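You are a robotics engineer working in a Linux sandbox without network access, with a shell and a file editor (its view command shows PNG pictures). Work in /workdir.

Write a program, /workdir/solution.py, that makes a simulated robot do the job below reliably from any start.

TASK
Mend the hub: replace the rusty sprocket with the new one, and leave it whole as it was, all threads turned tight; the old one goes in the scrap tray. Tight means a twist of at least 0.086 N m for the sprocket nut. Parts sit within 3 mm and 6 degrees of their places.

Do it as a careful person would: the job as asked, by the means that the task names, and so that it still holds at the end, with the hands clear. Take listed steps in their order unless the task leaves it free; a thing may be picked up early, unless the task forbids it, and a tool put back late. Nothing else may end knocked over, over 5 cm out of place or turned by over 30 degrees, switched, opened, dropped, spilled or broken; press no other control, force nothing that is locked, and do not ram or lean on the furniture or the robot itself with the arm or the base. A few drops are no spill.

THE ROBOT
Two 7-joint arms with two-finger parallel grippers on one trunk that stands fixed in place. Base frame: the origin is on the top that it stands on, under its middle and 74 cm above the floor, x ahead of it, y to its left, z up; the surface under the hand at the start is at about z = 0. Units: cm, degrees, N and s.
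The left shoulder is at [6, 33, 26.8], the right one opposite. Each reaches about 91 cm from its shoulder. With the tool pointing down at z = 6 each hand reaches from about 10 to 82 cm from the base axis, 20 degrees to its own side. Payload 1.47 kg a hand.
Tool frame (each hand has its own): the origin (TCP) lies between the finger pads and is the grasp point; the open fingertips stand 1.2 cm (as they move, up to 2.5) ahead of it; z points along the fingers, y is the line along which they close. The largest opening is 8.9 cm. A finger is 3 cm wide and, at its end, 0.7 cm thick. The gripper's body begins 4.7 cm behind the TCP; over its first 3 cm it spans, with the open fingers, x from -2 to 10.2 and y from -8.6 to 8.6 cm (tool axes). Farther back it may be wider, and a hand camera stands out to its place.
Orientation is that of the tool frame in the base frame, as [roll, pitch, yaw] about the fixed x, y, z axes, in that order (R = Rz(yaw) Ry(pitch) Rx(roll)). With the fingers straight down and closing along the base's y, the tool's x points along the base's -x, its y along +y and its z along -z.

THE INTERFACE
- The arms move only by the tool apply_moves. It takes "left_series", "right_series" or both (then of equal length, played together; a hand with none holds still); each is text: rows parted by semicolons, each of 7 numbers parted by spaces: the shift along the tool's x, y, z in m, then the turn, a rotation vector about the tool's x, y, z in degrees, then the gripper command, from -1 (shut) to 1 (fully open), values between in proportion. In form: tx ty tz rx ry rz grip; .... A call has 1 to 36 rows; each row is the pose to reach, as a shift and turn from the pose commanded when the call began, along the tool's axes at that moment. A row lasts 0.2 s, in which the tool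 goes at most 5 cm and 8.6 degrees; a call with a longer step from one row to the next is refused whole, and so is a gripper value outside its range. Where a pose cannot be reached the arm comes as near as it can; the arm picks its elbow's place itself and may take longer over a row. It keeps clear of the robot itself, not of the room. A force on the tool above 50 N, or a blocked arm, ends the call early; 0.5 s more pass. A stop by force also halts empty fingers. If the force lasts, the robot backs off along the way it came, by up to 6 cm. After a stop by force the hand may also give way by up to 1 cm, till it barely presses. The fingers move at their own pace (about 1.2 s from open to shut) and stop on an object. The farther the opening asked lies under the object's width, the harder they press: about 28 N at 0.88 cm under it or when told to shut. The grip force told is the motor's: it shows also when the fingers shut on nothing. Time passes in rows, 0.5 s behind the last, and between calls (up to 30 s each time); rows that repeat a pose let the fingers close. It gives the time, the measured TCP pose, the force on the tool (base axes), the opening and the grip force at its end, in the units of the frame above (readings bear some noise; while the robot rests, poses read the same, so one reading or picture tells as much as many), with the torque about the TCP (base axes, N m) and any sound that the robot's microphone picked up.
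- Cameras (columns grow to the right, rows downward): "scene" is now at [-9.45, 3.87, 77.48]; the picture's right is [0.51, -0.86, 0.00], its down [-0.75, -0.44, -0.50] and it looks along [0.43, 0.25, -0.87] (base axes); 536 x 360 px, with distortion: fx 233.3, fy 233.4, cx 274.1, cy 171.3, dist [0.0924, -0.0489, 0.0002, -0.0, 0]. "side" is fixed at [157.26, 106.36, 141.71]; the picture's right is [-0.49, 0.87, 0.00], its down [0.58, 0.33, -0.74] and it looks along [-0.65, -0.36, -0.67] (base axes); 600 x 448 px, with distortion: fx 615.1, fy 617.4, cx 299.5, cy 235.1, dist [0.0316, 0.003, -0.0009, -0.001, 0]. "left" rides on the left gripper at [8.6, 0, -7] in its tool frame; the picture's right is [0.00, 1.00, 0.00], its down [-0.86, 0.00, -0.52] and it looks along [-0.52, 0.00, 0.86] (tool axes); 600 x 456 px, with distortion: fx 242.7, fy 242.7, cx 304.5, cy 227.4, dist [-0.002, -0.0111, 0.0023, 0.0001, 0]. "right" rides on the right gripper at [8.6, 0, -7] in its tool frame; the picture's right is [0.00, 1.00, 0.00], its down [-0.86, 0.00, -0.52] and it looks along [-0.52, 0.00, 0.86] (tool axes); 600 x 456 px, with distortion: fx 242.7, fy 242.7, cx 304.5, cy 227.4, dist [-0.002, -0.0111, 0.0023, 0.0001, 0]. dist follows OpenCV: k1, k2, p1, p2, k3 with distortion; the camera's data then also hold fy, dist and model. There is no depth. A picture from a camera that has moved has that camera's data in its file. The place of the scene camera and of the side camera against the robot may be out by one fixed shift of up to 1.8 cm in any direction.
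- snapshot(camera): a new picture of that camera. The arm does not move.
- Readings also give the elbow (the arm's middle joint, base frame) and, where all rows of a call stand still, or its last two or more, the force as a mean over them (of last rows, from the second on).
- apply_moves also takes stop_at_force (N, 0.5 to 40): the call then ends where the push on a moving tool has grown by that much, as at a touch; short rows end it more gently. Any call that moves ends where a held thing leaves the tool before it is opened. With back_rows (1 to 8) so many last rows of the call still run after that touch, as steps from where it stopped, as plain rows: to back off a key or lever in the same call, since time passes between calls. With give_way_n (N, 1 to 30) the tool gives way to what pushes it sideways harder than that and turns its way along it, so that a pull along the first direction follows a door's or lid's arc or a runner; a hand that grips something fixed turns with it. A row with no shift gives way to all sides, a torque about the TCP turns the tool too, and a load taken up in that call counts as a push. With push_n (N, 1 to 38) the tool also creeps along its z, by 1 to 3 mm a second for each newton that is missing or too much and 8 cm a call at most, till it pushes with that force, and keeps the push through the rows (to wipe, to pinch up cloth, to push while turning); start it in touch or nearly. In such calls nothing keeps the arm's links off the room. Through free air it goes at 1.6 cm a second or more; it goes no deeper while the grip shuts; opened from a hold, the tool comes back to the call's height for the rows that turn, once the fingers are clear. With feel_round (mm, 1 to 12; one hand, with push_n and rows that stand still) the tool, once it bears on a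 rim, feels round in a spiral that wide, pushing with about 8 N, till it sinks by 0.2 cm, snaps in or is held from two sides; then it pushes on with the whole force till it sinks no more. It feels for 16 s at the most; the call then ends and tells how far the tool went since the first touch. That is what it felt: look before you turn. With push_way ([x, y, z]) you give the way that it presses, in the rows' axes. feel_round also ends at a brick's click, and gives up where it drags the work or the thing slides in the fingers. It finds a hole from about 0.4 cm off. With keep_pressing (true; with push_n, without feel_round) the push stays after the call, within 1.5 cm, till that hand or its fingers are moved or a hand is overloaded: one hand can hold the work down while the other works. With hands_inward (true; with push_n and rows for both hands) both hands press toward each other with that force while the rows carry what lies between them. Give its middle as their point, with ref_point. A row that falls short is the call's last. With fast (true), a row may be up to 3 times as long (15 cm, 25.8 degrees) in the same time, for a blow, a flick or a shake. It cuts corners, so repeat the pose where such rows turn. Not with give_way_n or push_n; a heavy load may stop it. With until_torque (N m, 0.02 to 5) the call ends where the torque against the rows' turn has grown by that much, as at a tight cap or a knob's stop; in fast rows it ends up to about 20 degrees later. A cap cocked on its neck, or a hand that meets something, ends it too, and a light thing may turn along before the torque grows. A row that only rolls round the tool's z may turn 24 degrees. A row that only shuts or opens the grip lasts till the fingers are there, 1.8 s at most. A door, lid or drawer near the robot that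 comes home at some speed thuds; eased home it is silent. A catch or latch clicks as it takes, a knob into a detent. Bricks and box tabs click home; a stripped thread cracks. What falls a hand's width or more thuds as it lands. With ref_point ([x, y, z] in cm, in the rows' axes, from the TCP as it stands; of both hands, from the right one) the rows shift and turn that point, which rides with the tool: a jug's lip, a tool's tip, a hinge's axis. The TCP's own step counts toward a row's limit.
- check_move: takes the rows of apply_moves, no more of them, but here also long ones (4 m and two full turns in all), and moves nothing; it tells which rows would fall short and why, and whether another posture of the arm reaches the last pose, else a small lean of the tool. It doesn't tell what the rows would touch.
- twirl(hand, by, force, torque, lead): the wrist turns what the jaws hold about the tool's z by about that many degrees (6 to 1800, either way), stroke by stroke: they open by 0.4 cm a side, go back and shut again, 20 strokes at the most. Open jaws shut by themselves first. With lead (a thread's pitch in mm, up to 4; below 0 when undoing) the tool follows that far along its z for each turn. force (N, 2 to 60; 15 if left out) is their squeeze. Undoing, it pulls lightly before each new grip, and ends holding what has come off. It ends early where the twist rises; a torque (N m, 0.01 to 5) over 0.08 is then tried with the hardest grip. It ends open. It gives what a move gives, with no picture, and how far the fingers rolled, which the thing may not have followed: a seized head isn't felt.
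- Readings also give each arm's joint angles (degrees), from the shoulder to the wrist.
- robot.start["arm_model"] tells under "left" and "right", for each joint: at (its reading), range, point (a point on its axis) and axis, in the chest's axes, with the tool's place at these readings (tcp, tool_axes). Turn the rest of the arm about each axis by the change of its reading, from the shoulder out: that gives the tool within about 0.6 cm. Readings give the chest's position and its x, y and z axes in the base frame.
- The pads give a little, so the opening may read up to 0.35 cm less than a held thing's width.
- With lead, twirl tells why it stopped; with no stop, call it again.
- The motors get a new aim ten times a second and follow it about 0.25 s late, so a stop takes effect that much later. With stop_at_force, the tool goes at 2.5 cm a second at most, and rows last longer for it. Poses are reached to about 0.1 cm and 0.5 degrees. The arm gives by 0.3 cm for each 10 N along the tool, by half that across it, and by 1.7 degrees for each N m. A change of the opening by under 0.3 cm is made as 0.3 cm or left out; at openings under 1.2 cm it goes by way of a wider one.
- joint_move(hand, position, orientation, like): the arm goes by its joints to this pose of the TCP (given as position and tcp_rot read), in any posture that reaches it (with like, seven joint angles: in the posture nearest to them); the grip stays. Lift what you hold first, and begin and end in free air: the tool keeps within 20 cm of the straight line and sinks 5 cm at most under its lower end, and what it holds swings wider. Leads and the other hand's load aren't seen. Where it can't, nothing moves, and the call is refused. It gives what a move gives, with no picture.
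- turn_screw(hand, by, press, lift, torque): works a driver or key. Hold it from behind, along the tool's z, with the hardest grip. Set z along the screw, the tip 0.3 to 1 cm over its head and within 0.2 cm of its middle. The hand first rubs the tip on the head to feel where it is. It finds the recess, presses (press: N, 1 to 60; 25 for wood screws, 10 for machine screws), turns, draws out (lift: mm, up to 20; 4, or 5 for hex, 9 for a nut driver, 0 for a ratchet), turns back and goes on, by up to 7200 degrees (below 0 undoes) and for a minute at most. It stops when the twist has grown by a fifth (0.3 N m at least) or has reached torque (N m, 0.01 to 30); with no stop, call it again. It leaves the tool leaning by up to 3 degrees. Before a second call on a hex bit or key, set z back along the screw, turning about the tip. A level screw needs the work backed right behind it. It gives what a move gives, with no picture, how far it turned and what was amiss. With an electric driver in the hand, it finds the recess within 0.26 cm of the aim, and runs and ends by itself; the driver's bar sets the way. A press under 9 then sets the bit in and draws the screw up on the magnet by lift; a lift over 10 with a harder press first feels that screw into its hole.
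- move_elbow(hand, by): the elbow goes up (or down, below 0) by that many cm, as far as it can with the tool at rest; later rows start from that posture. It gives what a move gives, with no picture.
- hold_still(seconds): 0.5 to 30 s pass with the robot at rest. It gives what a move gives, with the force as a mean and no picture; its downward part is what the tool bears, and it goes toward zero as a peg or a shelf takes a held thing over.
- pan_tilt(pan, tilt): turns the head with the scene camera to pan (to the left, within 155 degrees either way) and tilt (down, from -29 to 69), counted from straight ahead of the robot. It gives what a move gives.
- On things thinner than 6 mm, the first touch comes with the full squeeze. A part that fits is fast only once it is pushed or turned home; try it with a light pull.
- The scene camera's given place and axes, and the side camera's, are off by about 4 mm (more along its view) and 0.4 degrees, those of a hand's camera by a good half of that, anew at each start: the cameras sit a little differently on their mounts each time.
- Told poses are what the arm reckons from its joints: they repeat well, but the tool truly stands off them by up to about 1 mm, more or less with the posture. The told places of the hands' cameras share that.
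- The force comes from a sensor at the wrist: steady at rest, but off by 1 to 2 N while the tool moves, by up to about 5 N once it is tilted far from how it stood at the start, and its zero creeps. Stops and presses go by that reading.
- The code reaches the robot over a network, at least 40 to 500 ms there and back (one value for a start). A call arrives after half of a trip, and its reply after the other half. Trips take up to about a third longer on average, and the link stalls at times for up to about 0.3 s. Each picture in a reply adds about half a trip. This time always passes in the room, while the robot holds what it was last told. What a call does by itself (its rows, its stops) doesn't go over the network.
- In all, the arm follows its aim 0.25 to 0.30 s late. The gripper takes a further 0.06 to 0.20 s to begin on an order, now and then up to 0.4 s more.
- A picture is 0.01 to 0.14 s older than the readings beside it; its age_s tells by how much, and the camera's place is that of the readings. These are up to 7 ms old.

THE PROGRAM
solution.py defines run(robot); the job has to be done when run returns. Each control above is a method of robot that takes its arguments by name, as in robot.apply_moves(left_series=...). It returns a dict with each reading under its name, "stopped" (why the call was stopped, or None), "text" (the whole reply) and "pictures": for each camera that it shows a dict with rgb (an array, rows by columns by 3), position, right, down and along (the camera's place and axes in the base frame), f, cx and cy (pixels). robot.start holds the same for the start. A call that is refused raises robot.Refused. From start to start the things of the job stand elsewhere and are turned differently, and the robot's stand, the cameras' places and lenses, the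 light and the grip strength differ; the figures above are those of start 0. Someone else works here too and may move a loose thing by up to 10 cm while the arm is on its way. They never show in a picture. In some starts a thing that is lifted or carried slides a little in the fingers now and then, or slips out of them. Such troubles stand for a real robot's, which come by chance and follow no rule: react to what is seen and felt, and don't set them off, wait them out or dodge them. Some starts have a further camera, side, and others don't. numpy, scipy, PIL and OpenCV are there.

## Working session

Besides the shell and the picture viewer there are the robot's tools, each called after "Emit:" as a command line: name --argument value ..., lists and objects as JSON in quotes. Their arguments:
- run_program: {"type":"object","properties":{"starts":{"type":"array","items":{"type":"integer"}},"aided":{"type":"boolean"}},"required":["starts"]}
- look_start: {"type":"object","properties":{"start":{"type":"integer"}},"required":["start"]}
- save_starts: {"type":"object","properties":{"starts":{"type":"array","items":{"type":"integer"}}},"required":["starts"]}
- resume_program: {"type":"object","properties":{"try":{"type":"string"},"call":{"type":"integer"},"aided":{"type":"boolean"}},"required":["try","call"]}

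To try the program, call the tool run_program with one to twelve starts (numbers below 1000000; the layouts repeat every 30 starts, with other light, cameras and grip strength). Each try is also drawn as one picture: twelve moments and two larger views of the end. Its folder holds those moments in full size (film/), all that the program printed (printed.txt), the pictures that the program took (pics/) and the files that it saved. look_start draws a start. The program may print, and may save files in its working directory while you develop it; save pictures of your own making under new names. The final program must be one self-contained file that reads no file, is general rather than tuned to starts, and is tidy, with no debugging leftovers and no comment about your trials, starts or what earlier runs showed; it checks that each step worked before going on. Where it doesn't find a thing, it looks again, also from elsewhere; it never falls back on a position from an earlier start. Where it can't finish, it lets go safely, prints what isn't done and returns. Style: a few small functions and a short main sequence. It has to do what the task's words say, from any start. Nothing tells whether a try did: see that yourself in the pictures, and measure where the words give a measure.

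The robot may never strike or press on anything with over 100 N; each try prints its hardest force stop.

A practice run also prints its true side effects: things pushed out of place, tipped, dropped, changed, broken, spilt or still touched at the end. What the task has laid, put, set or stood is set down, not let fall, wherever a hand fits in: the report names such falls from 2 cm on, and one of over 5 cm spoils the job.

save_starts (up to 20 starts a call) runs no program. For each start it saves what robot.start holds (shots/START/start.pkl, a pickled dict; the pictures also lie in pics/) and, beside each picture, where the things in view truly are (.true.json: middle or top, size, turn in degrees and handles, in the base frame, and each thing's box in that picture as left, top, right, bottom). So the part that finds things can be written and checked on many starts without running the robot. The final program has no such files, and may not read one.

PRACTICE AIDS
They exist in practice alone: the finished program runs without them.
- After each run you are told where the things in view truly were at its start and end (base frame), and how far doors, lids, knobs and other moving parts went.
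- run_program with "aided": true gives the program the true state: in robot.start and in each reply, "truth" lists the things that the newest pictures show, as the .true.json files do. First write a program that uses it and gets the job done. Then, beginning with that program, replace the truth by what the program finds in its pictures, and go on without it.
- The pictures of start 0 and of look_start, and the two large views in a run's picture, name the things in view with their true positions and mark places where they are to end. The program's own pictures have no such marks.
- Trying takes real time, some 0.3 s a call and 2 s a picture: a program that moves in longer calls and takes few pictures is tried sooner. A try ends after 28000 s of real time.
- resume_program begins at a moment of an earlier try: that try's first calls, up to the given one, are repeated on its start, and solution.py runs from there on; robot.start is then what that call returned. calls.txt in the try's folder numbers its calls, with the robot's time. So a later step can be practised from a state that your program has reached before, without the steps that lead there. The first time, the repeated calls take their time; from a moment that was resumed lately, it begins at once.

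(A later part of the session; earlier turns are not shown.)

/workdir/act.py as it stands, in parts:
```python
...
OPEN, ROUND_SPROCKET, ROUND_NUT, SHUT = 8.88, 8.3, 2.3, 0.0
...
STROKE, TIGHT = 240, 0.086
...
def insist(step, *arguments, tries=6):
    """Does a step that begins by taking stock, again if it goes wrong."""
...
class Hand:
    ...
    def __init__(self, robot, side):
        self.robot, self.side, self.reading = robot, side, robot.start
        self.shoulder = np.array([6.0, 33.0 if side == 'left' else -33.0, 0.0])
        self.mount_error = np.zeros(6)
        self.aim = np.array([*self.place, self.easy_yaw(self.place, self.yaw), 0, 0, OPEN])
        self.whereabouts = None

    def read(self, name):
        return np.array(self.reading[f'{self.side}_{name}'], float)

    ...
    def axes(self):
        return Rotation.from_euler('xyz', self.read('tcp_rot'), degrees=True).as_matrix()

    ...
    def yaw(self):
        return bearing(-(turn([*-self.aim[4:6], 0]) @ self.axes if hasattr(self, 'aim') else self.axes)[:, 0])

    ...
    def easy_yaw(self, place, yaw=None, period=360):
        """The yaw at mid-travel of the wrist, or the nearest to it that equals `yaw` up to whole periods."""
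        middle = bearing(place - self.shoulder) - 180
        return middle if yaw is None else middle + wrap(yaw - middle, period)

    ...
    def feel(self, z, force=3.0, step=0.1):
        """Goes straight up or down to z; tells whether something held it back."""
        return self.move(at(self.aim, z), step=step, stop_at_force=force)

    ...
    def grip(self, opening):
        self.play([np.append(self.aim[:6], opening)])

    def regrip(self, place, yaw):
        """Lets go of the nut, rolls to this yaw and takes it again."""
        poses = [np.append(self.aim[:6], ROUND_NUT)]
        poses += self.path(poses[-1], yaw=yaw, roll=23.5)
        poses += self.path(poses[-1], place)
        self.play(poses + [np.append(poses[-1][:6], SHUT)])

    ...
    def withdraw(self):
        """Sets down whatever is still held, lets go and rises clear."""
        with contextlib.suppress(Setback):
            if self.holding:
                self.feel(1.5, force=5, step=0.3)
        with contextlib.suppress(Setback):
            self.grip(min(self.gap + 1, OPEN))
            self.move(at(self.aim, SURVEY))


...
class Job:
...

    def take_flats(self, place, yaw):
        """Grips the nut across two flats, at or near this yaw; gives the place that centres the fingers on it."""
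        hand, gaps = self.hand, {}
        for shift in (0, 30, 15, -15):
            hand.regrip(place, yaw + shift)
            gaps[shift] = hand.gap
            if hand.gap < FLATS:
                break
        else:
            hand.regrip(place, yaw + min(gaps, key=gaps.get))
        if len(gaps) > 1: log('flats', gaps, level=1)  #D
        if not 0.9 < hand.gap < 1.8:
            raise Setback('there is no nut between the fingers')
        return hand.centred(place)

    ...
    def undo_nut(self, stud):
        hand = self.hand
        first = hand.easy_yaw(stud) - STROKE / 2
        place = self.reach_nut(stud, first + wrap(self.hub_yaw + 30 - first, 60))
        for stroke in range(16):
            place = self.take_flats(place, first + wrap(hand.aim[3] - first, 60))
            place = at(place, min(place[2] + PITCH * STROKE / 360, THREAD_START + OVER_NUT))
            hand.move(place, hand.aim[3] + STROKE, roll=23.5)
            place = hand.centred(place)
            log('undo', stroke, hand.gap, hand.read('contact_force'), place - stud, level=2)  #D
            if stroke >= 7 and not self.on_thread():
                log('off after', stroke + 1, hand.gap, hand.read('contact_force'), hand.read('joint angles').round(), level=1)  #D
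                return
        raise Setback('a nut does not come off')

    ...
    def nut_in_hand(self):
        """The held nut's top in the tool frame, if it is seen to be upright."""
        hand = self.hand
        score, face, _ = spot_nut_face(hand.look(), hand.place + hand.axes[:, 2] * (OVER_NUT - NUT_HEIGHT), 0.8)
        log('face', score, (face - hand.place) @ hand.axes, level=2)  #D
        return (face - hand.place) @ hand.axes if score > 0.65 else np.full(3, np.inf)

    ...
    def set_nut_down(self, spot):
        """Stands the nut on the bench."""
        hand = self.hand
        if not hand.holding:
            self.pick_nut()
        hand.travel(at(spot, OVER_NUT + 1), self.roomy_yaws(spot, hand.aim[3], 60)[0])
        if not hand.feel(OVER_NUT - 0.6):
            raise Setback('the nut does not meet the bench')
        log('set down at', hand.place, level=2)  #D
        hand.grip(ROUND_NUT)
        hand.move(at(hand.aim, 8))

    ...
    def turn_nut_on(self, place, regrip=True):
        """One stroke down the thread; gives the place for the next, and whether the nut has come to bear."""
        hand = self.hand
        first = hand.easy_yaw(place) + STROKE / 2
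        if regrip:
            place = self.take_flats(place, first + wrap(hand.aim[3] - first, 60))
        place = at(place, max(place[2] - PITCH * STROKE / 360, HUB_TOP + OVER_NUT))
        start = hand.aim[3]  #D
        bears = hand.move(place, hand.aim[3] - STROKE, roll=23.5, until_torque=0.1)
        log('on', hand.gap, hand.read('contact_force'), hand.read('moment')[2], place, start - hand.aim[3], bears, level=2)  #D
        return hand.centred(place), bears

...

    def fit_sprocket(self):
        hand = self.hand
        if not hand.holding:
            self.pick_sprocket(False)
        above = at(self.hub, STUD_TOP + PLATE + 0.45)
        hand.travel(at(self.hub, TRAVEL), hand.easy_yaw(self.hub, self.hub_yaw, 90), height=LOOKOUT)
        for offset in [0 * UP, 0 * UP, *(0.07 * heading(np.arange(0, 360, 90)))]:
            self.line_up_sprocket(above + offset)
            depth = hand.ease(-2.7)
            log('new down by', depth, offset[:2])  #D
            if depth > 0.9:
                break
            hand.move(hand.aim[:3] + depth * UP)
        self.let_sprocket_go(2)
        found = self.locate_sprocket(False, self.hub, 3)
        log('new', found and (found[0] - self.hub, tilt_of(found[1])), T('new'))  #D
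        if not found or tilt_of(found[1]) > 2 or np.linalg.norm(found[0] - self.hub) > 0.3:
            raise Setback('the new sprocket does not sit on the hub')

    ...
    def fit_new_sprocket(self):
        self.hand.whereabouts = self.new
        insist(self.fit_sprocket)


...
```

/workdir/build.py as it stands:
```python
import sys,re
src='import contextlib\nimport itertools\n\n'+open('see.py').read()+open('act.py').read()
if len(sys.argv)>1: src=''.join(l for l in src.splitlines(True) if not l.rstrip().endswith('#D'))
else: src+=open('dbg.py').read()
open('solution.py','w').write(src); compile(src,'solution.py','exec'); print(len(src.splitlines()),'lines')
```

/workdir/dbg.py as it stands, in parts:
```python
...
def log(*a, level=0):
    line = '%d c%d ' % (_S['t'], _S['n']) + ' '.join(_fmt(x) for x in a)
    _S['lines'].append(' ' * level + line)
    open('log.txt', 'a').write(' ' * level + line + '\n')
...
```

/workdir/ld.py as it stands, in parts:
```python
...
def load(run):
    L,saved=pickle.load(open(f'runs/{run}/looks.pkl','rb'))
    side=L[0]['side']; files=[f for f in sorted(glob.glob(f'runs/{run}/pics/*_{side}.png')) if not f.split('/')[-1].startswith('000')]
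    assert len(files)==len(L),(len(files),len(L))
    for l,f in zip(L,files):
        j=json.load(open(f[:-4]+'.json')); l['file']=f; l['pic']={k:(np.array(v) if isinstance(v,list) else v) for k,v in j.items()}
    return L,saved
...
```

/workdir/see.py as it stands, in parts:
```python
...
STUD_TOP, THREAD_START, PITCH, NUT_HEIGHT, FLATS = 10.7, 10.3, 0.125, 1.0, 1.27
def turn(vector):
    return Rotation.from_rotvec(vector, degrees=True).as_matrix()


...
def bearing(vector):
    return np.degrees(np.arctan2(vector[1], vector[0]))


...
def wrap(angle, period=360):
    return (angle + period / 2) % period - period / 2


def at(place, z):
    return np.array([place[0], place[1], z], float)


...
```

```bash
cd /workdir && python - <<'E'
s=open('act.py').read()
def rep(a,b):
    global s
    assert s.count(a)==1,(s.count(a),a); s=s.replace(a,b)
rep('''    def take_flats(self, place, yaw):
        """Grips the nut across two flats, at or near this yaw; gives the place that centres the fingers on it."""
        hand, gaps = self.hand, {}
        for shift in (0, 30, 15, -15):
            hand.regrip(place, yaw + shift)
            gaps[shift] = hand.gap
            if hand.gap < FLATS:
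                break
        else:
            hand.regrip(place, yaw + min(gaps, key=gaps.get))
''','''    def take_flats(self, place, near_yaw):
        """Grips the nut across two flats, within 30 degrees of this yaw; gives the place that centres the fingers."""
        hand, gaps = self.hand, {}
        for yaw in near_yaw + wrap(hand.aim[3] + np.array([0, 30, 15, -15]) - near_yaw, 60):
            hand.regrip(place, yaw)
            gaps[yaw] = hand.gap
            if hand.gap < FLATS:
                break
        else:
            hand.regrip(place, min(gaps, key=gaps.get))
''')
rep("log('flats', gaps, level=1)","log('flats', list(gaps.values()), level=1)")
rep("self.take_flats(place, first + wrap(hand.aim[3] - first, 60))\n            place = at(place, min","self.take_flats(place, first)\n            place = at(place, min")
rep('''        first = hand.easy_yaw(place) + STROKE / 2
        if regrip:
            place = self.take_flats(place, first + wrap(hand.aim[3] - first, 60))
''','''        if regrip:
            place = self.take_flats(place, hand.easy_yaw(place) + STROKE / 2)
''')
rep('''                self.feel(1.5, force=5, step=0.3)
        with contextlib.suppress(Setback):
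            self.grip(min(self.gap + 1, OPEN))
''','''                self.feel(1.5, force=5, step=0.3)
                self.grip(self.gap + 1)
        with contextlib.suppress(Setback):
''')
rep("    def fit_sprocket(self):","    def mount_sprocket(self):")
rep("insist(self.fit_sprocket)","insist(self.mount_sprocket)")
rep("        self.aim = np.array([*self.place, self.easy_yaw(self.place, self.yaw), 0, 0, OPEN])\n","        self.aim = np.array([*self.place, self.easy_yaw(self.place, bearing(-self.axes[:, 0])), 0, 0, OPEN])\n")
rep("(turn([*-self.aim[4:6], 0]) @ self.axes if hasattr(self, 'aim') else self.axes)[:, 0])","(turn([*-self.aim[4:6], 0]) @ self.axes)[:, 0])")
rep("        log('set down at', hand.place, level=2)  #D\n","        log('set down at', hand.place, self.nut_in_hand(), level=1)  #D\n")
open('act.py','w').write(s)
E
python build.py; nproc
```

```text
973 lines
2
```

Emit:
run_program --starts '[0,2,5,6,15,22,27,11,13,4,12,17]' --aided true

```text
start 0: the program ran to its end; ended at 1237 s after 558 calls; force stops 0; side effects: none; picture: runs/016_start0/film.png
truly, at the start (base frame, cm): new sprocket middle [17.6, 13.2, 2.0], turned -136.0 degrees; sprocket nut middle [30.8, 28.3, 10.0], turned -135.0 degrees; sprocket nut middle [35.3, 32.8, 10.0], turned -135.0 degrees; sprocket nut middle [30.8, 37.3, 10.0], turned -135.0 degrees; sprocket nut middle [26.3, 32.8, 10.0], turned -135.0 degrees; rusty sprocket middle [30.8, 32.8, 9.2], turned -135.0 degrees; scrap top [47.9, 53.2, 0.4], turned -134.0 degrees; scrap tray middle [47.9, 53.2, 1.8], turned -134.0 degrees; sprocket rest middle [17.6, 13.2, 0.8], turned -136.0 degrees; leaflet middle [60.7, 9.4, 13.3], turned -129.0 degrees
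truly, at the end (base frame, cm): new sprocket middle [30.9, 32.8, 9.2], turned -135.0 degrees; sprocket nut middle [30.8, 28.3, 10.0], turned -167.0 degrees; sprocket nut middle [35.3, 32.8, 10.0], turned 81.0 degrees; sprocket nut middle [30.8, 37.3, 10.0], turned 93.0 degrees; sprocket nut middle [26.3, 32.8, 10.0], turned -159.0 degrees; rusty sprocket middle [47.4, 53.3, 0.8], turned -45.0 degrees; scrap top [47.9, 53.2, 0.4], turned -134.0 degrees; scrap tray middle [47.9, 53.2, 1.8], turned -134.0 degrees; leaflet middle [60.7, 9.4, 13.3], turned -129.0 degrees; sprocket rest middle [17.6, 13.2, 0.8], turned -136.0 degrees
The hub is mended.
t 1237 real 1927

start 2: the program ran to its end; ended at 1071 s after 522 calls; force stops 0; side effects: none; picture: runs/016_start2/film.png
truly, at the start (base frame, cm): new sprocket middle [48.4, -38.9, 2.0], turned -85.0 degrees; sprocket nut middle [35.3, -32.8, 10.0], turned -45.0 degrees; sprocket nut middle [30.8, -28.3, 10.0], turned -45.0 degrees; sprocket nut middle [26.3, -32.8, 10.0], turned -45.0 degrees; sprocket nut middle [30.8, -37.3, 10.0], turned -45.0 degrees; rusty sprocket middle [30.8, -32.8, 9.2], turned -45.0 degrees; scrap top [21.1, -6.4, 0.4], turned -48.0 degrees; leaflet middle [58.2, -10.2, 13.3], turned -48.0 degrees; sprocket rest middle [48.4, -38.9, 0.8], turned -85.0 degrees; scrap tray middle [21.1, -6.4, 1.8], turned -48.0 degrees
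truly, at the end (base frame, cm): new sprocket middle [30.9, -32.8, 9.2], turned -45.0 degrees; sprocket nut middle [35.3, -32.8, 10.0], turned -35.0 degrees; sprocket nut middle [30.8, -28.3, 10.0], turned -26.0 degrees; sprocket nut middle [26.3, -32.8, 10.0], turned -81.0 degrees; sprocket nut middle [30.8, -37.3, 10.0], turned -46.0 degrees; rusty sprocket middle [20.8, -6.2, 0.8], turned -45.0 degrees; scrap top [21.1, -6.4, 0.4], turned -48.0 degrees; sprocket rest middle [48.4, -38.9, 0.8], turned -85.0 degrees; leaflet middle [58.2, -10.2, 13.3], turned -48.0 degrees
The hub is mended.
t 1070 real 1670

start 5: the program ran to its end; ended at 1221 s after 536 calls; force stops 0; side effects: none; picture: runs/016_start5/film.png
truly, at the start (base frame, cm): new sprocket middle [21.8, -9.8, 2.0], turned -65.0 degrees; sprocket nut middle [21.8, 11.8, 10.0], turned -90.0 degrees; sprocket nut middle [21.8, 18.2, 10.0], turned -90.0 degrees; sprocket nut middle [15.4, 18.2, 10.0], turned -90.0 degrees; sprocket nut middle [15.4, 11.8, 10.0], turned -90.0 degrees; rusty sprocket middle [18.6, 15.0, 9.2], turned -90.0 degrees; scrap top [31.7, 36.1, 0.4], turned -89.0 degrees; scrap tray middle [31.7, 36.1, 1.8], turned -89.0 degrees; leaflet middle [58.4, 4.9, 13.3], turned -103.0 degrees; sprocket rest middle [21.8, -9.8, 0.8], turned -65.0 degrees
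truly, at the end (base frame, cm): new sprocket middle [18.6, 15.0, 9.2], turned -90.0 degrees; sprocket nut middle [21.8, 11.8, 10.0], turned -91.0 degrees; sprocket nut middle [21.8, 18.2, 10.0], turned -82.0 degrees; sprocket nut middle [15.4, 18.2, 10.0], turned -98.0 degrees; sprocket nut middle [15.4, 11.8, 10.0], turned -103.0 degrees; rusty sprocket middle [31.5, 36.4, 0.8], turned 0.0 degrees; scrap top [31.7, 36.1, 0.4], turned -89.0 degrees; sprocket rest middle [21.8, -9.8, 0.8], turned -65.0 degrees; scrap tray middle [31.7, 36.1, 1.8], turned -89.0 degrees
The hub is mended.
t 1220 real 1897

start 6: the program ran to its end; ended at 1125 s after 547 calls; force stops 0; side effects: none; picture: runs/016_start6/film.png
truly, at the start (base frame, cm): new sprocket middle [27.2, 2.7, 2.0], turned 156.0 degrees; sprocket nut middle [35.4, -23.7, 10.0], turned 135.0 degrees; sprocket nut middle [39.9, -28.2, 10.0], turned 135.0 degrees; sprocket nut middle [44.4, -23.7, 10.0], turned 135.0 degrees; sprocket nut middle [39.9, -19.2, 10.0], turned 135.0 degrees; rusty sprocket middle [39.9, -23.7, 9.2], turned 135.0 degrees; scrap top [58.3, -37.6, 0.4], turned 134.0 degrees; leaflet middle [28.5, -53.9, 13.3], turned 129.0 degrees; sprocket rest middle [27.2, 2.7, 0.8], turned 156.0 degrees; scrap tray middle [58.3, -37.6, 1.8], turned 134.0 degrees
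truly, at the end (base frame, cm): new sprocket middle [39.9, -23.7, 9.2], turned 135.0 degrees; sprocket nut middle [35.4, -23.7, 10.0], turned 99.0 degrees; sprocket nut middle [39.9, -28.2, 10.0], turned 29.0 degrees; sprocket nut middle [44.4, -23.7, 10.0], turned 156.0 degrees; sprocket nut middle [39.9, -19.2, 10.0], turned 105.0 degrees; rusty sprocket middle [58.0, -37.9, 0.8], turned 45.0 degrees; scrap top [58.3, -37.6, 0.4], turned 134.0 degrees; scrap tray middle [58.3, -37.6, 1.8], turned 134.0 degrees; leaflet middle [28.5, -53.9, 13.3], turned 129.0 degrees
The hub is mended.
t 1125 real 1808

start 15: the program ran to its end; ended at 1315 s after 551 calls; force stops 0; side effects: none; picture: runs/016_start15/film.png
truly, at the start (base frame, cm): new sprocket middle [16.4, 19.2, 2.0], turned -119.0 degrees; sprocket nut middle [30.8, 28.3, 10.0], turned -135.0 degrees; sprocket nut middle [35.3, 32.8, 10.0], turned -135.0 degrees; sprocket nut middle [30.8, 37.3, 10.0], turned -135.0 degrees; sprocket nut middle [26.3, 32.8, 10.0], turned -135.0 degrees; rusty sprocket middle [30.8, 32.8, 9.2], turned -135.0 degrees; scrap top [46.5, 52.1, 0.4], turned -156.0 degrees; leaflet middle [60.9, 7.6, 13.3], turned -132.0 degrees; scrap tray middle [46.5, 52.1, 1.8], turned -156.0 degrees
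truly, at the end (base frame, cm): new sprocket middle [30.9, 32.8, 9.2], turned 135.0 degrees; sprocket nut middle [35.3, 32.8, 10.0], turned 83.0 degrees; sprocket nut middle [30.8, 28.3, 10.0], turned 72.0 degrees; sprocket nut middle [30.8, 37.3, 10.0], turned 92.0 degrees; sprocket nut middle [26.3, 32.8, 10.0], turned -159.0 degrees; rusty sprocket middle [46.4, 51.8, 0.8], turned -45.0 degrees; scrap top [46.5, 52.1, 0.4], turned -156.0 degrees; scrap tray middle [46.5, 52.1, 1.8], turned -156.0 degrees; sprocket rest middle [16.4, 19.2, 0.8], turned -119.0 degrees; leaflet middle [60.9, 7.6, 13.3], turned -132.0 degrees
Once more, as no nut stands where one was seen.
The hub is mended.
t 1315 real 2092

start 22: the program ran to its end; ended at 1145 s after 568 calls; force stops 0; side effects: none; picture: runs/016_start22/film.png
truly, at the start (base frame, cm): new sprocket middle [59.4, 46.7, 2.0], turned 46.0 degrees; sprocket nut middle [39.9, 28.3, 10.0], turned 45.0 degrees; sprocket nut middle [35.4, 23.8, 10.0], turned 45.0 degrees; sprocket nut middle [39.9, 19.3, 10.0], turned 45.0 degrees; sprocket nut middle [44.4, 23.8, 10.0], turned 45.0 degrees; rusty sprocket middle [39.9, 23.8, 9.2], turned 45.0 degrees; scrap top [28.6, -1.3, 0.4], turned 73.0 degrees; leaflet middle [23.0, 56.9, 13.3], turned 53.0 degrees; scrap tray middle [28.6, -1.3, 1.8], turned 73.0 degrees
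truly, at the end (base frame, cm): new sprocket middle [39.9, 23.8, 9.2], turned -45.0 degrees; sprocket nut middle [39.9, 28.3, 10.0], turned 15.0 degrees; sprocket nut middle [35.4, 23.8, 10.0], turned 65.0 degrees; sprocket nut middle [39.9, 19.3, 10.0], turned 61.0 degrees; sprocket nut middle [44.4, 23.8, 10.0], turned -113.0 degrees; rusty sprocket middle [28.3, -1.3, 0.8], turned 45.0 degrees; scrap top [28.6, -1.3, 0.4], turned 73.0 degrees; sprocket rest middle [59.4, 46.7, 0.8], turned 46.0 degrees
Once more, as no nut stands where one was seen.
The hub is mended.
t 1145 real 1846

start 27: the program ran to its end; ended at 1203 s after 561 calls; force stops 0; side effects: none; picture: runs/016_start27/film.png
truly, at the start (base frame, cm): new sprocket middle [11.0, 15.8, 2.0], turned -141.0 degrees; sprocket nut middle [30.8, 28.3, 10.0], turned -135.0 degrees; sprocket nut middle [35.3, 32.8, 10.0], turned -135.0 degrees; sprocket nut middle [30.8, 37.3, 10.0], turned -135.0 degrees; sprocket nut middle [26.3, 32.8, 10.0], turned -135.0 degrees; rusty sprocket middle [30.8, 32.8, 9.2], turned -135.0 degrees; scrap top [42.3, 54.6, 0.4], turned -104.0 degrees; leaflet middle [48.9, 8.8, 13.3], turned -132.0 degrees; scrap tray middle [42.3, 54.6, 1.8], turned -104.0 degrees; sprocket rest middle [11.0, 15.8, 0.8], turned -141.0 degrees
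truly, at the end (base frame, cm): new sprocket middle [30.8, 32.8, 9.2], turned -45.0 degrees; sprocket nut middle [30.8, 28.3, 10.0], turned 72.0 degrees; sprocket nut middle [35.3, 32.8, 10.0], turned 82.0 degrees; sprocket nut middle [30.8, 37.3, 10.0], turned 94.0 degrees; sprocket nut middle [26.3, 32.8, 10.0], turned 83.0 degrees; rusty sprocket middle [42.3, 54.4, 0.8], turned -135.0 degrees; scrap top [42.3, 54.6, 0.4], turned -104.0 degrees; leaflet middle [48.9, 8.8, 13.3], turned -132.0 degrees; scrap tray middle [42.3, 54.6, 1.8], turned -104.0 degrees
The hub is mended.
t 1202 real 1895

start 11: the program ran to its end; ended at 245 s after 101 calls; force stops 2, the hardest at 75 N; side effects: none; picture: runs/016_start11/film.png
truly, at the start (base frame, cm): new sprocket middle [12.2, 15.3, 2.0], turned -134.0 degrees; sprocket nut middle [30.8, 28.3, 10.0], turned -135.0 degrees; sprocket nut middle [35.3, 32.8, 10.0], turned -135.0 degrees; sprocket nut middle [30.8, 37.3, 10.0], turned -135.0 degrees; sprocket nut middle [26.3, 32.8, 10.0], turned -135.0 degrees; rusty sprocket middle [30.8, 32.8, 9.2], turned -135.0 degrees; scrap top [44.5, 57.3, 0.4], turned -134.0 degrees; leaflet middle [56.8, 8.7, 13.3], turned -150.0 degrees; scrap tray middle [44.5, 57.3, 1.8], turned -134.0 degrees
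truly, at the end (base frame, cm): new sprocket middle [12.2, 15.3, 2.0], turned -134.0 degrees; sprocket nut middle [57.8, 43.0, 0.5], turned 105.0 degrees; sprocket nut middle [35.3, 32.8, 10.0], turned -135.0 degrees; sprocket nut middle [54.7, 39.0, 0.5], turned 105.0 degrees; sprocket nut middle [26.3, 32.8, 10.0], turned -135.0 degrees; rusty sprocket middle [30.8, 32.8, 9.2], turned -135.0 degrees; scrap top [44.5, 57.3, 0.4], turned -134.0 degrees; scrap tray middle [44.5, 57.3, 1.8], turned -134.0 degrees; leaflet middle [56.8, 8.7, 13.3], turned -150.0 degrees
Stopped, as the arm has met something. Not done: take nuts off, scrap old sprocket, fit new sprocket, put nuts on, tighten nuts
t 245 real 330

start 13: the program ran to its end; ended at 609 s after 309 calls; force stops 0; side effects: none; picture: runs/016_start13/film.png
truly, at the start (base frame, cm): new sprocket middle [17.9, 16.7, 2.0], turned -117.0 degrees; sprocket nut middle [30.8, 28.3, 10.0], turned -135.0 degrees; sprocket nut middle [35.3, 32.8, 10.0], turned -135.0 degrees; sprocket nut middle [30.8, 37.3, 10.0], turned -135.0 degrees; sprocket nut middle [26.3, 32.8, 10.0], turned -135.0 degrees; rusty sprocket middle [30.8, 32.8, 9.2], turned -135.0 degrees; scrap top [57.5, 49.0, 0.4], turned -159.0 degrees; leaflet middle [61.9, 6.9, 13.3], turned -147.0 degrees; scrap tray middle [57.5, 49.0, 1.8], turned -159.0 degrees; sprocket rest middle [17.9, 16.7, 0.8], turned -117.0 degrees
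truly, at the end (base frame, cm): new sprocket middle [17.9, 16.7, 2.0], turned -117.0 degrees; sprocket nut middle [26.8, 2.8, 0.5], turned 45.0 degrees; sprocket nut middle [28.8, 8.8, 0.5], turned 45.0 degrees; sprocket nut middle [36.9, 56.8, 0.5], turned 105.0 degrees; rusty sprocket middle [57.4, 49.2, 0.8], turned -45.0 degrees; scrap top [57.5, 49.0, 0.4], turned -159.0 degrees; sprocket rest middle [17.9, 16.7, 0.8], turned -117.0 degrees
Once more, as the sprocket is not between the fingers.
Once more, as the sprocket is not between the fingers.
Once more, as the sprocket is not between the fingers.
Once more, as the sprocket is not between the fingers.
Once more, as the sprocket is not between the fingers.
Stopped, as the sprocket is not between the fingers. Not done: fit new sprocket, put nuts on, tighten nuts
t 608 real 886

start 4: the program ran to its end; ended at 1344 s after 569 calls; force stops 0; side effects: none; picture: runs/016_start4/film.png
truly, at the start (base frame, cm): new sprocket middle [45.2, -52.0, 2.0], turned -80.0 degrees; sprocket nut middle [35.3, -32.8, 10.0], turned -45.0 degrees; sprocket nut middle [30.8, -28.3, 10.0], turned -45.0 degrees; sprocket nut middle [26.3, -32.8, 10.0], turned -45.0 degrees; sprocket nut middle [30.8, -37.3, 10.0], turned -45.0 degrees; rusty sprocket middle [30.8, -32.8, 9.2], turned -45.0 degrees; scrap top [24.4, -10.7, 0.4], turned -70.0 degrees; sprocket rest middle [45.2, -52.0, 0.8], turned -80.0 degrees; scrap tray middle [24.4, -10.7, 1.8], turned -70.0 degrees; leaflet middle [58.5, -6.6, 13.3], turned -40.0 degrees
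truly, at the end (base frame, cm): new sprocket middle [30.9, -32.8, 9.2], turned -45.0 degrees; sprocket nut middle [35.3, -32.8, 10.0], turned -158.0 degrees; sprocket nut middle [30.8, -28.3, 10.0], turned -146.0 degrees; sprocket nut middle [26.3, -32.8, 10.0], turned -157.0 degrees; sprocket nut middle [30.8, -37.3, 10.0], turned -168.0 degrees; rusty sprocket middle [24.3, -10.8, 0.8], turned -45.0 degrees; scrap top [24.4, -10.7, 0.4], turned -70.0 degrees; sprocket rest middle [45.2, -52.0, 0.8], turned -80.0 degrees; scrap tray middle [24.4, -10.7, 1.8], turned -70.0 degrees; leaflet middle [58.5, -6.6, 13.3], turned -40.0 degrees
Once more, as the held part has slipped out.
The hub is mended.
t 1343 real 2070

start 12: the program ran to its end; ended at 1165 s after 566 calls; force stops 0; side effects: none; picture: runs/016_start12/film.png
truly, at the start (base frame, cm): new sprocket middle [24.5, -3.2, 2.0], turned 136.0 degrees; sprocket nut middle [35.4, -23.7, 10.0], turned 135.0 degrees; sprocket nut middle [39.9, -28.2, 10.0], turned 135.0 degrees; sprocket nut middle [44.4, -23.7, 10.0], turned 135.0 degrees; sprocket nut middle [39.9, -19.2, 10.0], turned 135.0 degrees; rusty sprocket middle [39.9, -23.7, 9.2], turned 135.0 degrees; scrap top [63.3, -44.4, 0.4], turned 130.0 degrees; leaflet middle [29.4, -53.9, 13.3], turned 136.0 degrees; sprocket rest middle [24.5, -3.2, 0.8], turned 136.0 degrees
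truly, at the end (base frame, cm): new sprocket middle [39.9, -23.7, 9.2], turned 135.0 degrees; sprocket nut middle [35.4, -23.7, 10.0], turned -20.0 degrees; sprocket nut middle [39.9, -28.2, 10.0], turned 153.0 degrees; sprocket nut middle [44.4, -23.7, 10.0], turned 156.0 degrees; sprocket nut middle [39.9, -19.2, 10.0], turned 106.0 degrees; rusty sprocket middle [62.9, -44.2, 0.8], turned 45.0 degrees; scrap top [63.3, -44.4, 0.4], turned 130.0 degrees; leaflet middle [29.4, -53.9, 13.3], turned 136.0 degrees; scrap tray middle [63.3, -44.4, 1.8], turned 130.0 degrees; sprocket rest middle [24.5, -3.2, 0.8], turned 136.0 degrees
The hub is mended.
t 1164 real 1788

start 17: the program ran to its end; ended at 1179 s after 530 calls; force stops 0; side effects: none; picture: runs/016_start17/film.png
truly, at the start (base frame, cm): new sprocket middle [23.1, -14.3, 2.0], turned -84.0 degrees; sprocket nut middle [21.8, 11.8, 10.0], turned -90.0 degrees; sprocket nut middle [21.8, 18.2, 10.0], turned -90.0 degrees; sprocket nut middle [15.4, 18.2, 10.0], turned -90.0 degrees; sprocket nut middle [15.4, 11.8, 10.0], turned -90.0 degrees; rusty sprocket middle [18.6, 15.0, 9.2], turned -90.0 degrees; scrap top [32.3, 40.8, 0.4], turned -110.0 degrees; scrap tray middle [32.3, 40.8, 1.8], turned -110.0 degrees; leaflet middle [60.8, 20.0, 13.3], turned -91.0 degrees; sprocket rest middle [23.1, -14.3, 0.8], turned -84.0 degrees
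truly, at the end (base frame, cm): new sprocket middle [18.6, 15.0, 9.2], turned -90.0 degrees; sprocket nut middle [21.8, 11.8, 10.0], turned -90.0 degrees; sprocket nut middle [21.8, 18.2, 10.0], turned 159.0 degrees; sprocket nut middle [15.4, 18.2, 10.0], turned 143.0 degrees; sprocket nut middle [15.4, 11.8, 10.0], turned 80.0 degrees; rusty sprocket middle [32.0, 41.0, 0.8], turned 0.0 degrees; scrap top [32.3, 40.8, 0.4], turned -110.0 degrees; sprocket rest middle [23.1, -14.3, 0.8], turned -84.0 degrees
The hub is mended.
t 1178 real 1857
```

```bash
cd /workdir; echo == 11; tail -9 runs/016_start11/log.txt | cut -c1-220; grep " spot " runs/016_start11/log.txt; echo == 13; grep -A22 " old " runs/016_start13/log.txt | cut -c1-200; echo; grep -h "SETBACK\|STOP\|MOVED\|OFF AIM\|ANYWHERE\|   T " runs/016_start{0,2,5,6,15,22,27,4,12,17}/log.txt | cut -c1-260
```

```text
== 11
   231 c90 stopped stopped in row 15 (left hand): the force on the tool changed by as much as  [57.94 42.88 2.66] [-54 40 47 112 -41 46 31.00]
  231 c91 face 1.00 [-0.07 -0.04 1.80]
 231 c91 set down at [57.94 42.88 2.66] [-0.07 -0.04 1.80]
  241 c97 straighten [-133 74 138 167 -40 83 -67.00] [-108 23 98 146 -17 88 -72.00] [-4.14 4.07 -4.73]
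242 c98 STOP stopped in row 3 (left hand): the force on the tool passed its limit at 75  [23.42 36.89 11.04] [-106 20 96 145 -15 86 -72.00]
242 c98 OFF AIM [23.42 36.89 11.04] [26.43 32.88 16 -285.46 0 0 2.30] 100.50 [-106 20 96 145 -15 86 -72.00]
242 c98 SETBACK take_nuts_off the arm has met something [23.42 36.89 11.04] 1.29
242 c100    T new [12.20 15.30 2.00] 0; nut [57.80 43 0.50] 0; nut [35.30 32.80 10.00] 0; nut [54.70 39 0.50] 0; nut [26.30 32.80 10.00] 0; rusty [30.80 32.80 9.20] 0
245 c101 OFF AIM [40.82 39.06 26.81] [23.42 36.89 35 -259.50 0 0 2.30] 99.60 [-60 34 67 90 -16 123 -65.00]
 36 c24 spot [54.93 38.85 0.00] 9.80 13.98 24.74 49.28
 36 c24 spot [57.93 42.85 0.00] 9.20 18.18 28.79 52.85
 36 c24 spot [54.93 33.85 0.00] 13.00 13.00 24.02 48.94
 36 c24 spot [59.93 37.85 0.00] 14.00 14.39 29.43 54.15
== 13
485 c205 old [57.35 49.28 1.04] (((57.40 49.20 0.80) -45.00 0))
  491 c209 locate 0.65 1.00 [17.88 16.75 2.33] 0.42
  493 c210 straighten [36 -61 14 162 12 78 -13.00] [45 -59 7 162 6 77 -6.00] [-0.01 0.06 0.02]
 493 c211 grasp 0 [17.88 16.75 3.43 -206.84 0 0 8.30]
  495 c213 locate 0.71 1.00 [17.88 16.70 2.30] 0.35
498 c215 OFF AIM [17.87 16.66 5.38] [17.86 16.67 4.88 -206.70 0 0 8.30] 153.40 [40 -39 24 181 24 38 13.00]
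   498 c215 settle [0.01 0.04 -0.48]
499 c216 OFF AIM [17.88 16.67 5.41] [17.86 16.69 4.59 -206.70 0 0 8.30] 153.40 [40 -40 24 181 24 38 13.00]
   499 c216 settle [-0 0.03 -0.51]
   501 c217 settle [0.08 -0.06 -0.59]
   502 c218 settle [0.01 -0 -0.39]
503 c219 OFF AIM [17.88 16.69 5.31] [17.88 16.70 3.40 -206.70 0 0 8.30] 153.40 [40 -39 24 181 24 38 13.00]
 505 c220 gripped 0.00 [-0.10 0 -0.10]
507 c221 SETBACK mount_sprocket the sprocket is not between the fingers [17.88 16.69 5.29] 8.31
507 c223    T new [17.90 16.70 2.00] 0; nut [26.80 2.80 0.50] 0; nut [28.80 8.80 0.50] 0; nut [36.90 56.80 0.50] 0; nut [54.90 28.70 0.50] 0; rusty [57.40 49.20 0.80] 0
  511 c226 locate 0.65 1.00 [17.87 16.72 2.32] 0.38
  512 c227 straighten [41 -59 10 162 9 77 -9.00] [47 -58 5 162 4 77 -5.00] [0.01 0.06 -0.05]
 512 c228 grasp 0 [17.87 16.72 3.42 -206.85 0 0 8.30]
  514 c230 locate 0.72 1.00 [17.89 16.70 2.30] 0.45
   517 c232 settle [0.05 0.09 -0.24]
   519 c233 settle [-0.07 0.02 -0.29]
521 c234 OFF AIM [17.91 16.73 5.24] [17.89 16.68 4.60 -206.66 0 0 8.30] 153.10 [40 -39 24 181 24 38 12.00]
   521 c234 settle [-0.02 -0.03 -0.34]

   732 c317 STOP stopped in row 2 (left hand): the torque grew by the amount asked; the comm [30.85 37.31 12.20] [-15 -37 6 168 5 49 109.00]
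   840 c358 STOP stopped in row 2 (left hand): the torque grew by the amount asked; the comm [30.83 28.33 12.27] [-2 -38 14 167 11 50 108.00]
   975 c410 STOP stopped in row 2 (left hand): the torque grew by the amount asked; the comm [26.34 32.80 12.34] [-4 -54 5 175 5 58 109.00]
   1094 c454 STOP stopped in row 2 (left hand): the torque grew by the amount asked; the comm [35.35 32.77 12.36] [-3 -26 4 160 2 46 110.00]
   647 c304 STOP stopped in row 2 (right hand): the torque grew by the amount asked; the com [30.81 -28.30 12.31] [10 -37 0 168 1 49 -114.00]
   755 c349 STOP stopped in row 2 (right hand): the torque grew by the amount asked; the com [30.82 -37.34 12.29] [-7 -37 -4 168 -3 49 -111.00]
   861 c392 STOP stopped in row 4 (right hand): the torque grew by the amount asked; the com [26.34 -32.80 12.37] [-7 -54 10 175 9 59 -76.00]
   964 c434 STOP stopped in row 2 (right hand): the torque grew by the amount asked; the com [35.33 -32.84 12.33] [-10 -27 11 160 7 46 -122.00]
   727 c309 STOP stopped in row 2 (left hand): the torque grew by the amount asked; the comm [21.80 18.23 12.21] [18 -53 29 172 27 60 89.00]
   849 c354 STOP stopped in row 2 (left hand): the torque grew by the amount asked; the comm [15.42 11.81 12.37] [32 -52 38 169 34 61 89.00]
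   965 c396 STOP stopped in row 2 (left hand): the torque grew by the amount asked; the comm [15.44 18.22 12.35] [32 -72 31 178 31 74 87.00]
   1082 c439 STOP stopped in row 2 (left hand): the torque grew by the amount asked; the comm [21.78 11.82 12.39] [27 -38 29 165 22 52 98.00]
   659 c305 STOP stopped in row 2 (right hand): the torque grew by the amount asked; the com [39.90 -19.28 12.29] [52 -12 -30 147 -9 44 -107.00]
   765 c349 STOP stopped in row 2 (right hand): the torque grew by the amount asked; the com [39.91 -28.31 12.44] [42 -18 -35 151 -15 45 -100.00]
   879 c397 STOP stopped in row 2 (right hand): the torque grew by the amount asked; the com [35.42 -23.77 12.29] [55 -28 -39 157 -23 48 -98.00]
   1009 c450 STOP stopped in row 2 (right hand): the torque grew by the amount asked; the com [44.40 -23.78 12.39] [19 -5 -6 142 -1 44 -115.00]
   810 c327 STOP stopped in row 2 (left hand): the torque grew by the amount asked; the comm [30.92 37.29 12.37] [12 -40 -25 167 -20 52 129.00]
825 c336 SETBACK start_nut no nut stands where one was seen [24.92 5.82 4.81] 2.32
825 c338    T new [30.90 32.80 9.20] 0; nut [30 10.60 0.50] 0; nut [26.80 0.80 0.50] 0; rusty [46.40 51.80 0.80] 0
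   942 c379 STOP stopped in row 2 (left hand): the torque grew by the amount asked; the comm [30.91 28.30 12.37] [9 -37 2 167 2 50 114.00]
   1056 c419 STOP stopped in row 2 (left hand): the torque grew by the amount asked; the comm [26.40 32.78 12.36] [-8 -54 10 175 10 59 106.00]
   1178 c462 STOP stopped in row 2 (left hand): the torque grew by the amount asked; the comm [35.40 32.78 12.36] [-5 -26 6 160 4 46 112.00]
   663 c315 STOP stopped in row 2 (left hand): the torque grew by the amount asked; the comm [39.94 28.31 12.44] [6 -15 2 152 1 44 115.00]
   768 c357 STOP stopped in row 2 (left hand): the torque grew by the amount asked; the comm [39.97 19.31 12.41] [-5 -12 27 147 8 44 112.00]
   911 c419 STOP stopped in row 2 (left hand): the torque grew by the amount asked; the comm [35.46 23.82 12.38] [-8 -25 27 157 15 46 104.00]
920 c427 SETBACK start_nut no nut stands where one was seen [61.89 26.84 4.80] 2.31
920 c429    T new [39.90 23.80 9.20] 0; nut [39.90 28.30 10.00] 0; nut [35.40 23.80 10.00] 0; nut [39.90 19.30 10.00] 0; nut [70.90 26.40 0.50] 0; rusty [28.30 -1.30 0.80] 0
   1027 c472 STOP stopped in row 3 (left hand): the torque grew by the amount asked; the comm [44.43 23.84 12.36] [25 -5 -12 141 -1 44 110.00]
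   701 c313 STOP stopped in row 2 (left hand): the torque grew by the amount asked; the comm [30.89 37.30 12.25] [44 -59 -55 164 -49 69 155.00]
   846 c373 STOP stopped in row 2 (left hand): the torque grew by the amount asked; the comm [30.87 28.30 12.29] [14 -37 -4 167 -3 49 115.00]
   980 c427 STOP stopped in row 2 (left hand): the torque grew by the amount asked; the comm [26.38 32.81 12.42] [-13 -55 17 175 16 60 103.00]
   1083 c468 STOP stopped in row 2 (left hand): the torque grew by the amount asked; the comm [35.36 32.77 12.40] [-8 -26 10 160 6 46 109.00]
158 c58 STOP stopped in row 13 (right hand): the held thing left the tool; the commanded [51.24 -33.56 15.93] [26 2 -27 127 1 52 -8.00]
159 c59 SETBACK set_nut_down the held part has slipped out [51.26 -33.56 15.94] 0.00
159 c61    T new [45.20 -52 2.00] 0; nut [35.30 -32.80 10.00] 0; nut [48.50 -32.80 0.50] 0; nut [26.30 -32.80 10.00] 0; nut [30.80 -37.30 10.00] 0; rusty [30.80 -32.80 9.20] 0
   851 c352 STOP stopped in row 2 (right hand): the torque grew by the amount asked; the com [30.87 -28.32 12.37] [12 -37 -2 167 -1 50 -114.00]
   969 c394 STOP stopped in row 2 (right hand): the torque grew by the amount asked; the com [30.86 -37.37 12.32] [0 -38 -11 168 -9 50 -104.00]
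   1087 c436 STOP stopped in row 2 (right hand): the torque grew by the amount asked; the com [26.33 -32.79 12.29] [5 -54 -5 175 -5 58 -110.00]
   1207 c479 STOP stopped in row 2 (right hand): the torque grew by the amount asked; the com [35.41 -32.87 12.36] [16 -27 -17 160 -10 46 -105.00]
   698 c328 STOP stopped in row 2 (right hand): the torque grew by the amount asked; the com [39.83 -19.24 12.27] [32 -11 -10 147 -3 43 -114.00]
   803 c371 STOP stopped in row 2 (right hand): the torque grew by the amount asked; the com [39.87 -28.27 12.29] [13 -15 -5 152 -2 44 -116.00]
   911 c414 STOP stopped in row 2 (right hand): the torque grew by the amount asked; the com [35.39 -23.76 12.38] [24 -23 -7 158 -4 45 -112.00]
   1054 c474 STOP stopped in row 2 (right hand): the torque grew by the amount asked; the com [44.41 -23.78 12.40] [12 -5 1 141 0 44 -115.00]
   726 c312 STOP stopped in row 2 (left hand): the torque grew by the amount asked; the comm [21.77 18.18 12.25] [32 -50 13 174 12 56 104.00]
   837 c355 STOP stopped in row 5 (left hand): the torque grew by the amount asked; the comm [15.45 11.86 12.28] [50 -45 18 170 16 54 45.00]
   949 c397 STOP stopped in row 2 (left hand): the torque grew by the amount asked; the comm [15.42 18.21 12.38] [45 -67 16 179 15 68 100.00]
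   1058 c438 STOP stopped in row 2 (left hand): the torque grew by the amount asked; the comm [21.73 11.77 12.29] [33 -36 23 165 17 50 103.00]
```

```bash
cd /workdir && for s in 0 2 5 6 15 22 27 4 12 17; do echo "$s: $(grep -h ' tight ' runs/016_start$s/log.txt | sed 's/.*tight //; s/0\.\([0-9]\)/.\1/g' | tr '\n' '|' | cut -c1-420)"; done; for s in 0 2 5 6 15 22 27 4 12 17; do echo "$s: down: $(grep -h 'nut down' runs/016_start$s/log.txt | awk '{printf "%s ",$7}') snug: $(grep -h snug runs/016_start$s/log.txt | awk '{printf "%s ",$4}') off: $(grep -h 'off after' runs/016_start$s/log.txt | awk '{printf "%s ",$5}') new: $(grep -h 'new down' runs/016_start$s/log.txt | awk '{printf "%s ",$6}')"; done
```

```text
0: -.03 [.16 .21 1.20 1.23]|-.02 [.14 .16 .20 1.20 1.23 1.23]|.00 [.13 .15 .18 1.20 1.23 1.23]|-.02 [.19 .20 1.20 1.23]|
2: -.01 [.16 .21 1.24 1.24]|.01 [.14 .22 1.24 1.24]|.00 [.09 .16 1.20 1.24]|.00 [.06 .15 .20 1.20 1.24 1.24]|
5: .01 [.21 1.25]|.01 [.07 .15 .19 1.20 1.20 1.25]|.01 [.12 .17 .20 1.20 1.25 1.25]|.01 [.02 .16 .18 1.20 1.20 1.25]|
6: .01 [.10 .14 1.19 1.22]|.02 [.13 .23 1.19 1.22]|.01 [.09 .18 .21 .24 1.19 1.22 1.22 1.22]|.02 [.08 .18 .22 1.19 1.22 1.22]|
15: .01 [.09 .18 .23 1.19 1.24 1.24]|.01 [.06 .14 1.19 1.24]|.01 [0 .10 .19 1.19 1.19 1.24]|.01 [.07 .14 .15 1.19 1.24 1.24]|
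22: .00 [.13 .18 .20 1.19 1.23 1.23]|.01 [.08 .10 .19 .19 1.19 1.19 1.23 1.23]|.01 [.06 .15 .23 1.19 1.23 1.23]|.01 [.23 1.23]|
27: -.03 [.09 .14 .15 1.20 1.24 1.24]|-.03 [.06 .17 1.20 1.24]|-.04 [.06 .14 .18 1.20 1.24 1.24]|-.04 [.03 .12 .21 1.20 1.20 1.24]|
4: .01 [.06 .14 .23 1.21 1.24 1.24]|.01 [.16 .25 1.24 1.24]|.01 [.10 .16 1.21 1.24]|.01 [.09 .16 .20 1.21 1.24 1.24]|
12: -.01 [.10 .18 .16 1.19 1.22 1.22]|-.02 [.03 .12 .20 1.19 1.19 1.22]|-.02 [.09 .14 .21 1.19 1.22 1.22]|-.02 [.06 .20 .25 1.19 1.22 1.22]|
17: .01 [.07 .18 1.20 1.23]|.01 [.06 .14 .22 1.20 1.23 1.23]|.01 [.07 .17 .22 1.20 1.23 1.23]|.01 [.06 .14 .20 1.20 1.23 1.23]|
0: down: 13.51 13.60 13.49 13.12 13.09 13.45 13.59 13.45 13.04 13.05  snug: 7 7 7 7  off: 10 9 9 10  new: 2.32 
2: down: 13.13 13.11 13.21 13.13  snug: 7 7 7 7  off: 9 9 9 9  new: 2.35 
5: down: 13.12 13.47 13.50 13.06 13.04 12.99  snug: 7 7 7 7  off: 9 9 9 9  new: 2.20 
6: down: 13.04 12.99 13.50 13.55 13.50 13.14 13.38 13.52 13.33 13.18  snug: 7 7 7 8  off: 9 10 9 10  new: 2.32 
15: down: 13.42 13.48 13.44 13.09 13.06 13.05 13.04  snug: 7 7 7 7  off: 10 10 9 10  new: 2.39 
22: down: 13.45 13.03 13.07 13.39 13.42 13.50 13.46 13.06 13.03  snug: 7 7 7 7  off: 9 9 9 9  new: 2.29 
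27: down: 13.52 13.56 13.56 13.12 13.50 13.48 13.57 13.58 13.07 13.42 13.45 13.48 13.48 13.01 13.06  snug: 7 7 7 7  off: 10 10 10 10  new: 2.31 
4: down: 13.38 13.46 13.44 13.01 13.14 13.12 13.09  snug: 7 7 7 7  off: 10 10 10 10  new: 2.34 
12: down: 13.41 13.42 13.51 13.49 13.07 13.12 13.11 13.36 13.42 13.48 13.47 13.03  snug: 7 7 7 7  off: 9 9 10 9  new: 2.32 
17: down: 12.99 13.11 13.05 13.07  snug: 7 7 7 7  off: 10 10 10 9  new: 2.38 
```

```bash
cd /workdir && for s in 15 27; do grep -A9 " grasp " runs/016_start$s/log.txt | tail -10 | cut -c1-150; done; python - <<'E'
import pickle
s=pickle.load(open('shots/0/start.pkl','rb'))
m=s['arm_model']['left']
for k,v in m.items():
    if isinstance(v,list) and isinstance(v[0],dict):
        for j in v: print(j)
    else: print(k,v)
E
grep -h "straighten" runs/016_start{11,27}/log.txt | cut -c1-130
```

```text
 589 c225 grasp 6 [16.46 19.14 3.60 -119.33 5.23 -2.94 8.30]
  599 c228 locate 0.73 1.00 [16.47 19.11 2.30] 0.36
   603 c230 settle [0.05 0.01 -0.01]
   605 c231 settle [-0.03 -0.03 -0.02]
   607 c232 settle [-0.06 0.02 -0.01]
   608 c233 settle [0.05 -0.01 -0.00]
 613 c235 gripped 7.40 [0.80 0.40 0.30]
   613 c235 ease 0.00 [0.80 0.40 0.30]
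   614 c236 ease 0.01 [0.40 0.10 -3.40]
   616 c237 ease 0.16 [0.30 0.10 -5.30]
 522 c216 grasp 0 [11.06 15.88 3.39 -230.74 0 0 8.30]
  525 c218 locate 0.68 1.00 [11.01 15.77 2.33] 0.35
   529 c220 settle [-0.01 0.02 -0.02]
 533 c222 gripped 7.40 [0.40 0.80 0.20]
   533 c222 ease 0.00 [0.40 0.80 0.20]
   534 c223 ease 0.05 [-0.60 0.20 -3.50]
   535 c224 ease 0.22 [-0.40 -0.10 -3.60]
   536 c225 ease 0.36 [-0.50 -0.20 -5.70]
   537 c226 ease 0.54 [-0.30 -0.10 -5.40]
   538 c227 ease 0.64 [-0.40 0 -5.80]
at [-43.92, -22.61, 9.73, 125.02, 3.82, 77.31, 144.28]
range [[-175.0, 175.0], [-116.0, 118.0], [-175.0, 175.0], [-3.0, 181.0], [-175.0, 175.0], [-95.0, 178.0], [-175.0, 175.0]]
point [[6.0, 33.0, 0.0], [6.0, 33.0, 0.0], [-2.11, 25.19, 27.05], [1.94, 27.86, 29.04], [30.73, 47.97, 29.07], [30.73, 47.97, 29.07], [36.9, 52.41, 19.37]]
axis [[0.0, 0.0, -1.0], [-0.6937, 0.7203, 0.0], [0.2769, 0.2667, -0.9232], [-0.5714, 0.8181, 0.0649], [-0.7916, -0.5703, 0.2194], [-0.5845, 0.8114, -0.0001], [-0.0002, 0.0, 1.0]]
slides [False, False, False, False, False, False, False]
tcp [36.91, 52.41, 4.39]
tool_axes [[-1.0, -0.0008, -0.0002], [-0.0008, 1.0, 0.0], [0.0002, 0.0, -1.0]]
  18 c12 straighten [52 -57 -27 133 -23 100 -103.00] [27 -50 -15 134 -11 94 -119.00] [0.01 -0.04 -0.08]
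  46 c28 straighten [17 -46 -27 162 -22 62 -97.00] [-2 -42 -8 163 -6 58 -110.00] [0.01 0 0.01]
  143 c63 straighten [-14 -45 24 163 19 61 -112.00] [-0 -42 11 163 8 58 -102.00] [0.01 -0.01 -0.01]
  241 c97 straighten [-133 74 138 167 -40 83 -67.00] [-108 23 98 146 -17 88 -72.00] [-4.14 4.07 -4.73]
  20 c12 straighten [47 -54 -25 133 -20 97 -107.00] [23 -48 -13 134 -10 93 -122.00] [-0 -0.01 -0.03]
  48 c28 straighten [14 -44 -23 163 -18 61 -100.00] [-2 -42 -8 163 -7 58 -110.00] [0 -0.01 -0.05]
  151 c64 straighten [-21 -48 31 162 26 63 -117.00] [-1 -42 11 163 9 58 -102.00] [0.03 0.01 -0.01]
  257 c102 straighten [3 -57 -3 170 -3 67 -102.00] [2 -57 -2 170 -2 67 -103.00] [-0.04 0.02 -0.01]
  361 c138 straighten [-28 -34 28 156 19 56 -120.00] [-12 -32 12 157 8 54 -111.00] [0.03 0.06 -0.01]
  469 c176 straighten [-48 -60 38 154 32 81 -32.00] [-23 -49 19 156 15 72 -15.00] [0.01 0.02 0.03]
  522 c215 straighten [15 -86 35 161 35 101 -47.00] [42 -72 21 164 20 88 -24.00] [-0 -0.05 -0.04]
  587 c270 straighten [112 -83 -75 98 -81 104 42.00] [111 -81 -77 99 -79 101 42.00] [-0.02 0.03 -0.03]
  712 c320 straighten [115 -66 -58 155 -51 81 45.00] [73 -38 -23 159 -17 57 14.00] [-0.04 0.03 -0.09]
  854 c379 straighten [24 2 -32 127 1 51 -1.00] [-7 2 -0 127 -0 51 0.00] [-0.04 0 -0.04]
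  988 c433 straighten [-18 22 3 99 -1 59 1.00] [-15 22 -0 99 0 59 0.00] [-0.02 0 0.02]
  1091 c473 straighten [8 -43 -18 163 -14 60 7.00] [-4 -42 -6 163 -5 58 -1.00] [-0.04 0.05 0.02]
  1124 c499 straighten [10 -41 0 163 0 58 -7.00] [10 -41 0 163 0 58 -7.00] [0.02 -0.01 -0.02]
  1149 c519 straighten [3 -57 -2 170 -2 67 -4.00] [1 -57 -0 170 -0 67 -5.00] [-0.02 -0.01 0.03]
  1177 c542 straighten [1 -31 -1 157 -0 54 -6.00] [1 -31 -1 157 -1 54 -6.00] [0.01 -0.02 -0.02]
```

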